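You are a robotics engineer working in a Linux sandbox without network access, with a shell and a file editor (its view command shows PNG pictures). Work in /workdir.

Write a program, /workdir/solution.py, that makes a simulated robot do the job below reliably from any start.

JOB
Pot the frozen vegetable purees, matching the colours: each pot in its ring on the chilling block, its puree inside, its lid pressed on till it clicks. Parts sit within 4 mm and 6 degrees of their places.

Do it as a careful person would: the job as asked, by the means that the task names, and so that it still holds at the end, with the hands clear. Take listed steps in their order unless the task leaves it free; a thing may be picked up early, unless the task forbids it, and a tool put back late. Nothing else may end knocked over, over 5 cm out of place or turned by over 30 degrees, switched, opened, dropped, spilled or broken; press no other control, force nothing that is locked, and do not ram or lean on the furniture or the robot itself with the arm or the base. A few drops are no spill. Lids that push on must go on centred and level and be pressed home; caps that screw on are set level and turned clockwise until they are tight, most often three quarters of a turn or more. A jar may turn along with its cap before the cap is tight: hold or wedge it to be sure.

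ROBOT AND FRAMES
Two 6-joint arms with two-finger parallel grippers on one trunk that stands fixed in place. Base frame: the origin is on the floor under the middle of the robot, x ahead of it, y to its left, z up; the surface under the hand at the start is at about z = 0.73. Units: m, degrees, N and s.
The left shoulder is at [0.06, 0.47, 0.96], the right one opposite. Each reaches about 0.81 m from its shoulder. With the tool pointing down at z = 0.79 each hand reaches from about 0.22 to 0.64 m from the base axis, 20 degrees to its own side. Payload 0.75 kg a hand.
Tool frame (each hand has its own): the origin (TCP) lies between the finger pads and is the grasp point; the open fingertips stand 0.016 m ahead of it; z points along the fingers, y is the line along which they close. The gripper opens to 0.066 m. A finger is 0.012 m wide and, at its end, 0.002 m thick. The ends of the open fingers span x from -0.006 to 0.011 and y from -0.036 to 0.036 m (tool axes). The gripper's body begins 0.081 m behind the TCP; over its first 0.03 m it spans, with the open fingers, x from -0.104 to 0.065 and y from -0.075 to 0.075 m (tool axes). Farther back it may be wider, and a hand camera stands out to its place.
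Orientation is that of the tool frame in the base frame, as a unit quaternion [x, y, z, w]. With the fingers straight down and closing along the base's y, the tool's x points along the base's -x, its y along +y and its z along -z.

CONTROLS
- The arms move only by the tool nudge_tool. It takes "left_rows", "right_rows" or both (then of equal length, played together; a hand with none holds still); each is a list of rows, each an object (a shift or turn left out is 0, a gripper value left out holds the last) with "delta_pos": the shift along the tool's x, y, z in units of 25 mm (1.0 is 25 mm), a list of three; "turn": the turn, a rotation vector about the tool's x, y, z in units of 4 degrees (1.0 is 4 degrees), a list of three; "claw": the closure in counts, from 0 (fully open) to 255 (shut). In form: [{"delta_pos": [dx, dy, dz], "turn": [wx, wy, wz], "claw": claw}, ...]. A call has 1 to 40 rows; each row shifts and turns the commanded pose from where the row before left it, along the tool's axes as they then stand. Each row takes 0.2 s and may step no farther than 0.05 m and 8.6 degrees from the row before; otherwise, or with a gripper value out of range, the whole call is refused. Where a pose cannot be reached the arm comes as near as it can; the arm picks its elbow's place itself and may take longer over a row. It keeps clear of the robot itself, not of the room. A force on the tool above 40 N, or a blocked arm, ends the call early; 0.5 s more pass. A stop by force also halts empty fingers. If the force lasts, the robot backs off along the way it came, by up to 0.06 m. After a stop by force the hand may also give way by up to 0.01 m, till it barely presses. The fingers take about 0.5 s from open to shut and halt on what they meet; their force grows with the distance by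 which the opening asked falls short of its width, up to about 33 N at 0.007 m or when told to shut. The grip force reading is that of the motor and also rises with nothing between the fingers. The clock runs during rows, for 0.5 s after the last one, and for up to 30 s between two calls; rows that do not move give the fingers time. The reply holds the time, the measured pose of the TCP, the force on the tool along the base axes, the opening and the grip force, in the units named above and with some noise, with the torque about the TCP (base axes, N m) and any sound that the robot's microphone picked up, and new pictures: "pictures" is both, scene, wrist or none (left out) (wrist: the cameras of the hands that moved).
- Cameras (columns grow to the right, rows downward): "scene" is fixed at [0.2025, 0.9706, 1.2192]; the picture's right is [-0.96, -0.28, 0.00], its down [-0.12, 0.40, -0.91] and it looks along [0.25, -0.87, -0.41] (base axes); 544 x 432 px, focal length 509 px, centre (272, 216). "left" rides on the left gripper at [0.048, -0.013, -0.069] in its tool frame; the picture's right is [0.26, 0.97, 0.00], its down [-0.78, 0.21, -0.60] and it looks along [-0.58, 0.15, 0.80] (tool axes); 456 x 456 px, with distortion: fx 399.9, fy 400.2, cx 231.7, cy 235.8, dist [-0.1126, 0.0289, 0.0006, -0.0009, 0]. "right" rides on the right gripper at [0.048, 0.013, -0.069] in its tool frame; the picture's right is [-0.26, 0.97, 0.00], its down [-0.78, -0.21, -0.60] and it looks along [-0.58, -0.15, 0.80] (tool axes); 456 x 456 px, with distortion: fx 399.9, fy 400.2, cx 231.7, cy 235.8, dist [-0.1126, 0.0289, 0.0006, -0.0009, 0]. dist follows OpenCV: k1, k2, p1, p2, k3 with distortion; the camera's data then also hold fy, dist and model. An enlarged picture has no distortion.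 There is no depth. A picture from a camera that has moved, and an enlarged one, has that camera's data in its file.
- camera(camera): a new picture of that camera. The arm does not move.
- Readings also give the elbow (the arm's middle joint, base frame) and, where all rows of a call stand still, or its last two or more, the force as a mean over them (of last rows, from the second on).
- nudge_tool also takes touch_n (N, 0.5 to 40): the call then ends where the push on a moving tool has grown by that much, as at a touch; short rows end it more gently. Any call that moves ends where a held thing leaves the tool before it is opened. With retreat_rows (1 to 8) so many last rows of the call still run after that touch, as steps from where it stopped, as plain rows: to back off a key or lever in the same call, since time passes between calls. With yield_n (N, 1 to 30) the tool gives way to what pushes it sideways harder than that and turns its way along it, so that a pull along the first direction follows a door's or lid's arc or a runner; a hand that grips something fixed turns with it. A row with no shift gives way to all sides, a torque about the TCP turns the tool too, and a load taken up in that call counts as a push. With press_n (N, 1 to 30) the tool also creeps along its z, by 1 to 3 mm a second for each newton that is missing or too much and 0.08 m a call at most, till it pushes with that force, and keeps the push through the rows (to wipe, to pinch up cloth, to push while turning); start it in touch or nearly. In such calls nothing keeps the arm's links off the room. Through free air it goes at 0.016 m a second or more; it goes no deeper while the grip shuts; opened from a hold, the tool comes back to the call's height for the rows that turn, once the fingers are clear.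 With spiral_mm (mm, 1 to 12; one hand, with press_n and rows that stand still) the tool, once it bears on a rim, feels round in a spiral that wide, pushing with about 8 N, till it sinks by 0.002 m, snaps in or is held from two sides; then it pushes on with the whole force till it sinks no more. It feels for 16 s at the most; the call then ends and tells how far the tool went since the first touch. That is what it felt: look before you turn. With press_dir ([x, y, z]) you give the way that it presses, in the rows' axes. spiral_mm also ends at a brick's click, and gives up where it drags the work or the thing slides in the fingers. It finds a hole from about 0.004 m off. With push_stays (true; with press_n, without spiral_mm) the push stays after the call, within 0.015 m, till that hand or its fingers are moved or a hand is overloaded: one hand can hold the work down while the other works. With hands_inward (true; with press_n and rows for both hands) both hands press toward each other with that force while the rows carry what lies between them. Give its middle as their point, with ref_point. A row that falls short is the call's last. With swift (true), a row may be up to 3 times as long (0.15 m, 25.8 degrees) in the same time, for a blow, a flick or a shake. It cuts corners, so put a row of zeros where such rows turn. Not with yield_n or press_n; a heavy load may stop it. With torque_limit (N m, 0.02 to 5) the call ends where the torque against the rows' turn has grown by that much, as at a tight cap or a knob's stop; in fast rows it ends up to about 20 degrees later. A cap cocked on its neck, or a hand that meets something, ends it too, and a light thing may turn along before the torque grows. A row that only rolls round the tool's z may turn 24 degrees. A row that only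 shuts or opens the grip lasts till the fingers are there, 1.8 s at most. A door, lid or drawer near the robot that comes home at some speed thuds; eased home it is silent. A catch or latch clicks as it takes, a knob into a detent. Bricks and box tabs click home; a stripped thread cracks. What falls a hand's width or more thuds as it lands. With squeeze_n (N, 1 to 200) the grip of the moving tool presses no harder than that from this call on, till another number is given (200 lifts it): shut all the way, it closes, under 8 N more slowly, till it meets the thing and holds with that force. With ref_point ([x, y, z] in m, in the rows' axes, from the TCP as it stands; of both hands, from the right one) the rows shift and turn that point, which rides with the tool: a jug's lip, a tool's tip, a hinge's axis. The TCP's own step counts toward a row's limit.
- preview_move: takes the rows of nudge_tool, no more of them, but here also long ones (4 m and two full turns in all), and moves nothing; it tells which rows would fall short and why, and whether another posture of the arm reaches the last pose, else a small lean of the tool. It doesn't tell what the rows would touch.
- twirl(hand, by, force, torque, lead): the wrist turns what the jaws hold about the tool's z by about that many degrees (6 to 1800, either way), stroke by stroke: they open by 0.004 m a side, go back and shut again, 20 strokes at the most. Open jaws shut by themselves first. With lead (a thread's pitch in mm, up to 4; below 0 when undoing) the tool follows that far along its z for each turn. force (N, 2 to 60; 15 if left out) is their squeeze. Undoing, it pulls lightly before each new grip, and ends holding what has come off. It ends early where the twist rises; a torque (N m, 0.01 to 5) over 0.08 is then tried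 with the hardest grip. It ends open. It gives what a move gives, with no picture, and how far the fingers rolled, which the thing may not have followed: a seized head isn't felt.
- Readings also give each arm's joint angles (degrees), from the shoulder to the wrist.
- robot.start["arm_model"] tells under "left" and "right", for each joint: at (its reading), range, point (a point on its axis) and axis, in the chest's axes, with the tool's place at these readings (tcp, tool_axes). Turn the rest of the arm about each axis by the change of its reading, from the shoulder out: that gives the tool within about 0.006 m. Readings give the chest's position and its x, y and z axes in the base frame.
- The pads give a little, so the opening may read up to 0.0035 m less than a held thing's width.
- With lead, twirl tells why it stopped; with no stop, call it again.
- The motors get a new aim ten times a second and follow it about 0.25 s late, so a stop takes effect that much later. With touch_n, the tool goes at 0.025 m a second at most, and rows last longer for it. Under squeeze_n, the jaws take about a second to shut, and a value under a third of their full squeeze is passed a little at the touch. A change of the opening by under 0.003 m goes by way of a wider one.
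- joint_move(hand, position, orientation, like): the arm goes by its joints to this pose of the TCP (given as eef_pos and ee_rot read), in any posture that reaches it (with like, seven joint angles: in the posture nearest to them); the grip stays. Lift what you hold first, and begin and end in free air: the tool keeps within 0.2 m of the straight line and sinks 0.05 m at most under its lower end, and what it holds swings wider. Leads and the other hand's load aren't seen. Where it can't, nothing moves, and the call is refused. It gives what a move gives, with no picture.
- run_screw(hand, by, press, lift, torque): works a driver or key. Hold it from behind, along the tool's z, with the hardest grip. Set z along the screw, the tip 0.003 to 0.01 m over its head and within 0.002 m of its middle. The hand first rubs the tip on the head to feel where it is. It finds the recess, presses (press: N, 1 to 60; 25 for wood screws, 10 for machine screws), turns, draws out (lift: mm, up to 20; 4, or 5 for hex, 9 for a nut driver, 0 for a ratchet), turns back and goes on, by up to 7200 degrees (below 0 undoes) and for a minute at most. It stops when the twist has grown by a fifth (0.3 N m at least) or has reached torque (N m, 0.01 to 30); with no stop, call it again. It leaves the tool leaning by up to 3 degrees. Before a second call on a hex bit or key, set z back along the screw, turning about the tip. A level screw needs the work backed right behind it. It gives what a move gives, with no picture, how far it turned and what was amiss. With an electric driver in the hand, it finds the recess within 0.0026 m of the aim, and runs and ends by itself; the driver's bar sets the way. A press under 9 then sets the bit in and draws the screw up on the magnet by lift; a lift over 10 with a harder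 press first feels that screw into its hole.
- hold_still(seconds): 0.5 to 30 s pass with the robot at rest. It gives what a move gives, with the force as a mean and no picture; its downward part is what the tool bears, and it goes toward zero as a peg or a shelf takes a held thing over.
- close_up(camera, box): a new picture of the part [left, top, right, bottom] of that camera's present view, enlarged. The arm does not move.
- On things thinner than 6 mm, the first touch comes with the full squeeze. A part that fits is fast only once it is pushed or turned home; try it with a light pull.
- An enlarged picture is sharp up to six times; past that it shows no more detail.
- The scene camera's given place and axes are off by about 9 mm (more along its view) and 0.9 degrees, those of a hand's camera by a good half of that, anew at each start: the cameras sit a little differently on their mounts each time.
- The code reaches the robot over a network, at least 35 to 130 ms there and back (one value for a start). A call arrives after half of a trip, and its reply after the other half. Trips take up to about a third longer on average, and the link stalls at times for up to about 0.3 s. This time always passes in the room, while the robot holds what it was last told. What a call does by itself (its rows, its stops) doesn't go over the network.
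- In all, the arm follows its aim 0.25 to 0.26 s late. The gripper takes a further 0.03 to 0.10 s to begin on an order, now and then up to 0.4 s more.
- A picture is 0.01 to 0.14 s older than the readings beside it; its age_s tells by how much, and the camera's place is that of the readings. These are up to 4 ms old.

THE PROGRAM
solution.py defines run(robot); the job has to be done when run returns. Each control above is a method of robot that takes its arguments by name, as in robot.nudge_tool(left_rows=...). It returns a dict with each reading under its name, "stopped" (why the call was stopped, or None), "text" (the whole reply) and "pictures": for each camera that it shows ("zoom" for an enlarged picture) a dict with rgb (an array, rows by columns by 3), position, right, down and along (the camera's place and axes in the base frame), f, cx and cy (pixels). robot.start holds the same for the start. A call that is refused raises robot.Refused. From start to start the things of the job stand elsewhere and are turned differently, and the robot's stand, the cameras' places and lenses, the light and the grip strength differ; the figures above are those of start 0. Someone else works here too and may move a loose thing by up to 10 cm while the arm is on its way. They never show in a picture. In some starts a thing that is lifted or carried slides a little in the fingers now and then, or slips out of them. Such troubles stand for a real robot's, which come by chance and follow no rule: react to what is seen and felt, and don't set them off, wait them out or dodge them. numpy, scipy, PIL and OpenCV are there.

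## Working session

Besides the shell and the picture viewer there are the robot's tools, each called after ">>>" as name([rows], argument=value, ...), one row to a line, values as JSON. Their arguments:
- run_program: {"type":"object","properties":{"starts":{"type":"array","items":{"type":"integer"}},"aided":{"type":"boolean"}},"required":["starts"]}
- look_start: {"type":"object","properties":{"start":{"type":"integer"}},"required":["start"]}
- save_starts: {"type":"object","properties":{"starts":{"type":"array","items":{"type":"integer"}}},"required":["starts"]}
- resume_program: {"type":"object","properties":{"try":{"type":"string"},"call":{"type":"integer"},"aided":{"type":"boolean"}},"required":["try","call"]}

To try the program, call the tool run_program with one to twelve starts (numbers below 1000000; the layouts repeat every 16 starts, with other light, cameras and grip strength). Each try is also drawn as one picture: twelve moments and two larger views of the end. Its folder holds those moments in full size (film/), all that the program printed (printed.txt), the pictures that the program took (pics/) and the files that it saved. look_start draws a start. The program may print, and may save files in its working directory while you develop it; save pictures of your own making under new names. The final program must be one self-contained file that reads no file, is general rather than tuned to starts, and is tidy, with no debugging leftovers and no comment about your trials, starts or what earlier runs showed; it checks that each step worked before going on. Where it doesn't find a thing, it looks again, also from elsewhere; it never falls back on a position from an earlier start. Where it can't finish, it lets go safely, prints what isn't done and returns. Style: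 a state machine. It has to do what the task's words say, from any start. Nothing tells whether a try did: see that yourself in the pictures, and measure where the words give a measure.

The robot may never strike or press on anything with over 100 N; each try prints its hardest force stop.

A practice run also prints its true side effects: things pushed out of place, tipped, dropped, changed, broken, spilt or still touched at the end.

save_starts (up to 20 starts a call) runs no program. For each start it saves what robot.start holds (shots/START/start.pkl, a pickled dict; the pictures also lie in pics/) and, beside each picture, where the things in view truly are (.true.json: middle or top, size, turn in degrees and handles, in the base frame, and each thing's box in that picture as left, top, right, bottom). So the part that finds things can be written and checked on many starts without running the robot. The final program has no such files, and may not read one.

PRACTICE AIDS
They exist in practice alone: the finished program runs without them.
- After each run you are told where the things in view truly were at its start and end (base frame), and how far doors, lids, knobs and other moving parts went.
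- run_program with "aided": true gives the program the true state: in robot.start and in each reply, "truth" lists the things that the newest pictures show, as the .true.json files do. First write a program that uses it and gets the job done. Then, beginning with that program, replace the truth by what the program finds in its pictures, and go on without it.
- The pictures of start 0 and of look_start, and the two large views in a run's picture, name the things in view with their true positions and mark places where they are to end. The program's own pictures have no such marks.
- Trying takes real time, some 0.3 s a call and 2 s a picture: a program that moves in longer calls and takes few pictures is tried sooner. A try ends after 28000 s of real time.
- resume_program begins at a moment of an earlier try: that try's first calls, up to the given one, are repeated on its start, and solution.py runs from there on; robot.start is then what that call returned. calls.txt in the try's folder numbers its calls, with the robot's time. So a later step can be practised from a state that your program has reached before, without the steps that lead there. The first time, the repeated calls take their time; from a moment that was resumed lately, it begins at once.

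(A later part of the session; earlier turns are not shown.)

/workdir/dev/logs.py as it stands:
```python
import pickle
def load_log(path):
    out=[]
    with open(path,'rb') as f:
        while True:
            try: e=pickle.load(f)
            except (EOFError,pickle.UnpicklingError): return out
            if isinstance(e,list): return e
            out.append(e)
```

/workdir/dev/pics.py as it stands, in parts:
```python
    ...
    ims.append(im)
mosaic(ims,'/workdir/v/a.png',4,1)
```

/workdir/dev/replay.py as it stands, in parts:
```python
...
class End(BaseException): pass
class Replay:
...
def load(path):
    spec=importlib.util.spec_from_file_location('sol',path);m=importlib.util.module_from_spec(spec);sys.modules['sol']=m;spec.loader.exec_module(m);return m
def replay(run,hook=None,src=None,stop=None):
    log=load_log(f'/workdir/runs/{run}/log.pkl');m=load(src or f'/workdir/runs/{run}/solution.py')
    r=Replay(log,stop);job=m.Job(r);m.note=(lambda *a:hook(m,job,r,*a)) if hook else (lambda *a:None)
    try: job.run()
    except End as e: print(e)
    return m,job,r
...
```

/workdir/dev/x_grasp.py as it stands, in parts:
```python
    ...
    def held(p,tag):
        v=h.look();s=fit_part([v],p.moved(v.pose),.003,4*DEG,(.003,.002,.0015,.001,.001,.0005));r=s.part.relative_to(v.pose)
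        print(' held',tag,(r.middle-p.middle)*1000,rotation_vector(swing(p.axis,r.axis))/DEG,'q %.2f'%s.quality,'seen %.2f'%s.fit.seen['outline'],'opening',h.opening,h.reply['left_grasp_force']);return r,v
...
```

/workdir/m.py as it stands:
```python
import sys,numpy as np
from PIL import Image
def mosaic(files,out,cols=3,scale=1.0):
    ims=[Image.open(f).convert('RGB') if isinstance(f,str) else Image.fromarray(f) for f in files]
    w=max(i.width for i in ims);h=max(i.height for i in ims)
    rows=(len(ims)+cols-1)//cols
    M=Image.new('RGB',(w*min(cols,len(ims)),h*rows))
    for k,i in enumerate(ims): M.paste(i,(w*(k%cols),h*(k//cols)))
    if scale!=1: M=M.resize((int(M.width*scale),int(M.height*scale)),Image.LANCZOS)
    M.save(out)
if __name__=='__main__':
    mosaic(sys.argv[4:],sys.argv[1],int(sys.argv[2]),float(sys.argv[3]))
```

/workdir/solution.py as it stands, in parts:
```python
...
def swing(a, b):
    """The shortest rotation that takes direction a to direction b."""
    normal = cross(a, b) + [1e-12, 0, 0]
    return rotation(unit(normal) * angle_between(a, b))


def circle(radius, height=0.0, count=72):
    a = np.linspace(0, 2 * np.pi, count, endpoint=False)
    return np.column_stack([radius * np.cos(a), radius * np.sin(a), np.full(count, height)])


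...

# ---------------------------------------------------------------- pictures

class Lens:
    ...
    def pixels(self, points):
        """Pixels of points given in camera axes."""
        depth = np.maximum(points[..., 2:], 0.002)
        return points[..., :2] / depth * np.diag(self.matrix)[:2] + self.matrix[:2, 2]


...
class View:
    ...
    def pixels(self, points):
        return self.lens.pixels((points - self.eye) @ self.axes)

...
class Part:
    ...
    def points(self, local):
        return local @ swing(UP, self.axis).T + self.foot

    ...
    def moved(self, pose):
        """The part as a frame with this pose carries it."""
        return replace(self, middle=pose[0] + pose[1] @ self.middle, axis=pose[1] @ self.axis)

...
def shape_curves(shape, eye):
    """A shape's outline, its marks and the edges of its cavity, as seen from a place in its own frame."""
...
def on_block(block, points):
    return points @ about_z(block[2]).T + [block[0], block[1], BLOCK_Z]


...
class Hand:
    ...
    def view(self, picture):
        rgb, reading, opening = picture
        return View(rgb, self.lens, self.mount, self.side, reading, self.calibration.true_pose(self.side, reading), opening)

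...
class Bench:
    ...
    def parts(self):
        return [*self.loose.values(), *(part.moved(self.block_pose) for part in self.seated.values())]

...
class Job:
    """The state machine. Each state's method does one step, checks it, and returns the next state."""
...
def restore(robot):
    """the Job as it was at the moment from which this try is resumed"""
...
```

```bash
cd /workdir/dev; python3 r_end.py 022_start43; grep -v "  block\|steps\|  hold\|hover\|  down" ../runs/022_start43/notes.txt | cut -c1-130
```

```text
022_start43 block [0.382, 0.018, 0.74] [0.382, 0.019, 0.74] -1.0 -1.0 -2.6
  red     [ 1.0 -0.6] [ nan  nan] -> [ 0.0 -1.7] [ nan  nan] [ 1.7  nan]
  green   [ 0.3 -1.1] [-1.7 -0.1] -> [-0.7 -0.1] [-1.8  2.9] [ 0.7  3.4]
  orange  [ 0.5  0.5] [ 1.5  0.5] -> [ 1.5  0.5] [ 2.5  0.5] [ 1.6  2.6]
  purple  [ 0.4  0.5] [ nan  nan] -> [-0.5 -1.5] [-1.6  1.5] [ 1.6  2.2]
  white   [-1.3  0.1] [-0.3  1.1] -> [ 0.7  0.1] [-1.3  2.1] [ 0.7  2.4]
  yellow  [ 1.0  1.7] [ 3.0  1.7] -> [-0.0  1.7] [ 1.0  0.7] [ 1.7  1.2]
[ 1.3  2.4] [ 1.7  3.4] 0 6
[0] resumed 020_start43 347
[5] plan red lid [ 0.487 -0.176  0.748] [ 2.4 -1.1  4.1] tilt 0.00 right 2.08 lean 26.00 66.58 True
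[19] lined [-0.245 -0.67   0.286] [ 49.4  56.   54.7  14.2  42.8 152. ]
[21] lower [0.9 0.5 2.7] [-0.7, -1.1, 2.1]
[23] lower [-0.1 -0.1  1.5] [0.9, -0.4, 1.4]
[28] confirm red lid [-0.8  2.5 -1.3] 0.39 0.78
[28]   off [0.9 2.9 0. ]
[32]   touch [-0.4 -0.2  2.5]
[33] pushed 17 1 [-3.6, -2.3, 18.7] [ 50.2  55.   60.7  16.4  31.9 149.2]
[37] confirm red lid [-0.9  1.8 -3.3] 0.34 0.80
[37]   off [0.6 1.5 0. ]
[44]   centre [0.798 0.728 0.   ]
[45]   centre [0.841 0.936 0.   ]
[46]   centre [ 1.1 -0.1  0. ]
[47]   centre [ 0.4   -0.162  0.   ]
[51] confirm red lid [-0.9 -1.1 -0.1] 0.19 0.80
[51]   off [ 0.26  -0.523  0.   ]
[53] plan green lid [ 0.312 -0.377  0.74 ] [ 0.196 -0.823  0.031] tilt 0.00 right 1.79 lean 18.00 92.16 True
[68] lined [ 0.2 -1.  -3.2] [ 54.1  49.9  64.6  14.8  48.7 134.4]
[70] lower [ 0.9 -0.2  2.7] [-5.2, -6.8, 6.0]
[72] lower [-0.9  0.9  1.3] [1.0, 0.8, 3.0]
[77] confirm green lid [-0.3  4.5  1.7] 0.28 0.75
[77]   off [-1.5  1.5  0. ]
[81]   touch [ 0.2 -0.6  1.8]
[82] pushed 17 1 [1.8, -0.3, 18.7] [ 53.   52.9  61.1  21.9  49.6 120.1]
[86] confirm green lid [0.4 4.1 0.7] 0.23 0.82
[86]   off [-0.586  0.726  0.   ]
[89] plan orange lid [ 0.619 -0.241  0.749] [ 1.8 -1.   8.1] tilt 0.00 right 1.57 lean 18.00 44.25 True
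[104] lined [ 0.6 -0.   1.2] [ 63.2  41.3  80.9   9.5  36.7 154. ]
[106] lower [0.4 0.6 2.9] [-2.3, -5.7, 5.0]
[108] lower [0.2 0.1 1.2] [-1.5, -2.4, 3.1]
[113] confirm orange lid [0.6 0.7 1.8] 0.16 0.77
[113]   off [0.5 2.1 0. ]
[117]   touch [ 0.5 -0.2  2.3]
[118] pushed 17 1 [1.6, 0.3, 19.5] [ 59.4  45.9  75.2  25.6  43.8 114.6]
[122] confirm orange lid [-2.3 -0.6 -2.3] 0.19 0.81
[122]   off [-1.6 -0.5  0. ]
[128]   centre [-2.   0.7  0. ]
[129]   centre [-1.9  0.8  0. ]
[130]   centre [-1.8  0.7  0. ]
[131]   centre [-1.8  0.6  0. ]
[132]   centre [-1.5  0.1  0. ]
[133]   centre [0.462 0.418 0.   ]
[138] confirm orange lid [ 1.  -0.2  0.3] 0.12 0.85
[138]   off [1.2 0.5 0. ]
[145]   centre [0.425 0.518 0.   ]
[146]   centre [0.525 0.618 0.   ]
[147]   centre [0.399 0.424 0.   ]
[148]   centre [0.397 0.242 0.   ]
[152] confirm orange lid [ 0.356 -0.531  0.356] 0.04 0.86
[152]   off [0.368 0.166 0.   ]
[155] plan purple lid [ 0.604 -0.516  0.736] [ 1.6 -2.1 -0.7] tilt 0.00 right 1.59 lean 18.00 17.19 True
[172] lined [ 0.4 -0.1 -2.1] [ 42.   50.   65.2  20.1  52.  120.5]
[174] lower [ 0.7 -0.2  3.2] [-2.9, -2.8, 3.7]
[176] lower [ 0.1 -1.6  2.2] [-0.6, -2.0, 1.9]
[181] confirm purple lid [ 1.3 -0.3  1.7] 0.12 0.76
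[181]   off [1.  1.8 0. ]
[185]   touch [-1.1 -0.7  1.6]
[186] pushed 17 1 [-0.1, -1.3, 18.8] [ 40.9  51.8  62.9  24.7  54.3 107.8]
[190] confirm purple lid [ 1.5 -0.6  0.6] 0.06 0.82
[190]   off [1.2 1.  0. ]
[198]   centre [2.2 2.3 0. ]
[199]   centre [2.2 1.6 0. ]
[200]   centre [1.5 0.3 0. ]
[201]   centre [ 0.204 -0.222  0.   ]
[205] confirm purple lid [-0.1 -2.3  0.5] 0.10 0.83
[205]   off [-0.375 -0.748  0.   ]
[207] plan white lid [ 0.633 -0.073  0.741] [-0.3 -1.6 -0. ] tilt 0.00 right 3.85 lean 38.00 46.74 True
[221] lined [ 0.029 -0.161  0.762] [ 44.9  35.4 101.7  72.2  28.2  74.5]
[223] lower [-0.4  0.8  2. ] [-1.4, -1.9, 3.0]
[225] lower [-0.8 -1.2  1.2] [-0.7, -1.7, 3.7]
[230] confirm white lid [-0.6  2.6  0.5] 25.87 0.79
[232] confirm white lid [-0.   1.   2.9] 14.07 0.75
[232] !!! white lid, verify: it does not sit in its place
[236] plan white lid [ 0.387 -0.022  0.783] [ 0.239  0.043 -0.788] tilt 12.38 right 0.19 lean 22.00 155.85 True
[247]   pot [ 1.1  1.2 -0.8] 0.78
[252] lined [0.8 0.1 2.3] [44.5 52.8 57.9 23.5 75.  70.7]
[254] lower [-0.5 -2.   4.9] [1.5, -0.4, 4.4]
[260] lower [-2.4 -1.3  7.2] [-0.1, -4.8, 12.6]
[260] !!! white lid, hook: it does not slip over the rim
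[264]   pot [ 0.3 -1.   0.3] 0.81
[269] lined [0.6 0.9 2.8] [45.5 41.9 79.9 27.6 50.9 92.2]
[271] lower [ 0.6 -2.3  3.7] [-4.3, -4.5, 4.9]
[274] lower [-0.9 -1.4  1.6] [-0.9, -1.9, 4.5]
[279] confirm white lid [ 0.3  1.3 -0.8] 0.06 0.67
[279]   off [0.7 1.2 0. ]
[282]   touch [ 0.8 -0.2  1.7]
[283] pushed 17 1 [1.7, -0.3, 20.2] [45.5 44.9 76.6 28.3 53.4 92.8]
[287] confirm white lid [-2.1  0.1 -2.4] 0.15 0.63
[287]   off [-1.2 -0.2  0. ]
[294]   centre [-1.5  1.   0. ]
[295]   centre [-1.4  0.3  0. ]
[296]   centre [-0.673  0.65   0.   ]
[297]   centre [-0.573  0.649  0.   ]
[298]   centre [-0.472  0.648  0.   ]
[299]   centre [-0.246  0.625  0.   ]
[304] confirm white lid [1.2 0.2 1.4] 0.16 0.76
[304]   off [0.868 0.45  0.   ]
[306] plan yellow lid [ 0.737 -0.374  0.739] [-0.5 -0.4  5.5] tilt 0.00 right 2.87 lean 34.00 20.08 True
[319] lined [-0.6  0.   2.7] [46.  47.3 75.5 40.1 72.4 64.2]
[321] lower [ 0.6 -0.5  2.7] [-2.8, -6.0, 5.0]
[323] lower [-3.2 -0.1  1.9] [-2.6, -7.0, 4.4]
[328] confirm yellow lid [-1.9  0.7 -1. ] 0.38 0.81
[328]   off [-0.8  2.1  0. ]
[331]   touch [-0.9 -1.   1.6]
[332] pushed 17 1 [2.2, -1.3, 20.7] [52.1 42.9 80.2 26.7 61.4 74. ]
[336] confirm yellow lid [-0.684 -0.347  0.634] 0.13 0.78
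[336]   off [-0.2  1.1  0. ]
[338] confirm red lid [-2.1  0.5 -2.9] 0.29 0.86
[338]   off [-0.495  0.275  0.   ]
[338] confirm green lid [-0.3  5.5 -1.1] 0.05 0.82
[338]   off [-1.2  1.7  0. ]
[340] confirm orange lid [ 0.753 -0.574  0.066] 0.06 0.86
[340]   off [ 0.735 -0.053  0.   ]
[342] confirm purple lid [-0.3 -2.4  1.2] 0.10 0.82
[342]   off [-0.717 -0.632  0.   ]
[342] confirm white lid [ 1.9 -0.4  1.7] 0.34 0.70
[342]   off [0.427 0.308 0.   ]
[344] confirm yellow lid [-0.472 -0.452  0.722] 0.11 0.78
[344]   off [0. 1. 0.]
[346] !!! All six pots are filled and their lids have clicked.
```

```bash
cd /workdir/dev; cat > ov.py <<'E'
"""ov.py RUN call.. : overlays of the believed hold, block and seated parts right after each of these pictures was used"""
from replay import *
import cv2
from m import mosaic
run=sys.argv[1];want=set(map(int,sys.argv[2:]));log=load_log(f'/workdir/runs/{run}/log.pkl');m=load(f'/workdir/runs/{run}/solution.py');m.print=m.note=lambda *a,**k:None
class R(Replay):
    def __getattr__(s,name):
        g=Replay.__getattr__(s,name)
        def h(**k):
            if s.i in want: shot(s.i)
            if s.i>=max(want): raise End('done')
            return g(**k)
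        return h
ims=[]
def shot(i,S=2):
    hand=job.hand;v=hand.view((log[i][2]['pictures'][hand.side]['rgb'],hand.reading,hand.opening));b=job.bench
    im=cv2.resize(np.clip(v.rgb*1.1,0,255).astype(np.uint8),None,fx=S,fy=S,interpolation=cv2.INTER_CUBIC)
    def dots(P,c):
        for u in v.pixels(P)*S+(S-1)/2: cv2.circle(im,(int(round(u[0])),int(round(u[1]))),1,c,-1)
    for c in m.RING_CENTRES: dots(m.on_block(b.calibration.block,c+m.circle(m.RING_OUTER,0,60)),(0,255,255))
    for part,col in [(p,(0,0,255)) for p in b.parts()]+([(job.held.moved(v.pose),(255,0,255))] if job.held else []):
        for nm,(p,_) in m.shape_curves(part.shape,m.swing(m.UP,part.axis).T@(v.eye-part.foot)).items():
            if nm!='floor': dots(part.points(p),col)
    cv2.putText(im,str(i),(4,20),0,.7,(0,0,0),2);ims.append(im)
r=R(log)
# start from the last snapshot before the first wanted call, if the run has its own
job=m.Job(r) if log[0][2]['time']<1 else m.restore(r)
try: job.run()
except End as e: print(e)
mosaic(ims,'/workdir/v/a.png',2,.9)
E
awk -F'[][]' '$2>=207 && $2<=275' ../runs/022_start43/notes.txt | grep "hold\|block" | cut -c1-100; python3 ov.py 022_start43 217 219 249 251
```

```text
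[215]   hold [-0.825  0.039  0.434] 0.44 0.87
[217]   hold [-0.7 -0.6  2.2] 0.98 0.85
[217]   block 0.08 0.94 1.41 [ 0.308  0.362 -0.765]
[219]   hold [-0.152  0.01   0.206] 0.86 0.89
[219]   block 0.06 0.96 0.63 [ 0.13  -0.009 -0.303]
[230]   block 0.17 1.00 1.11 [ 0.1  0.3 -1. ]
[232]   block 0.17 0.97 0.40 [-0.144 -0.115 -0.514]
[245]   hold [-0.5 -0.   1.4] 0.39 0.83
[247]   block 0.06 0.96 0.29 [-0.126 -0.072  0.235]
[249]   hold [-0.068 -0.152  0.35 ] 5.11 0.91
[251]   hold [-0.003  0.011  0.002] 0.04 0.90
[264]   block 0.07 1.00 0.73 [-0.6 -0.3  2.9]
[266]   hold [ 0.5  0.2 -1.3] 0.05 0.93
[266]   block 0.06 0.96 0.31 [ 0.3  0.1 -1.7]
[268]   hold [-0.043 -0.062  0.063] 0.23 0.87
done
```

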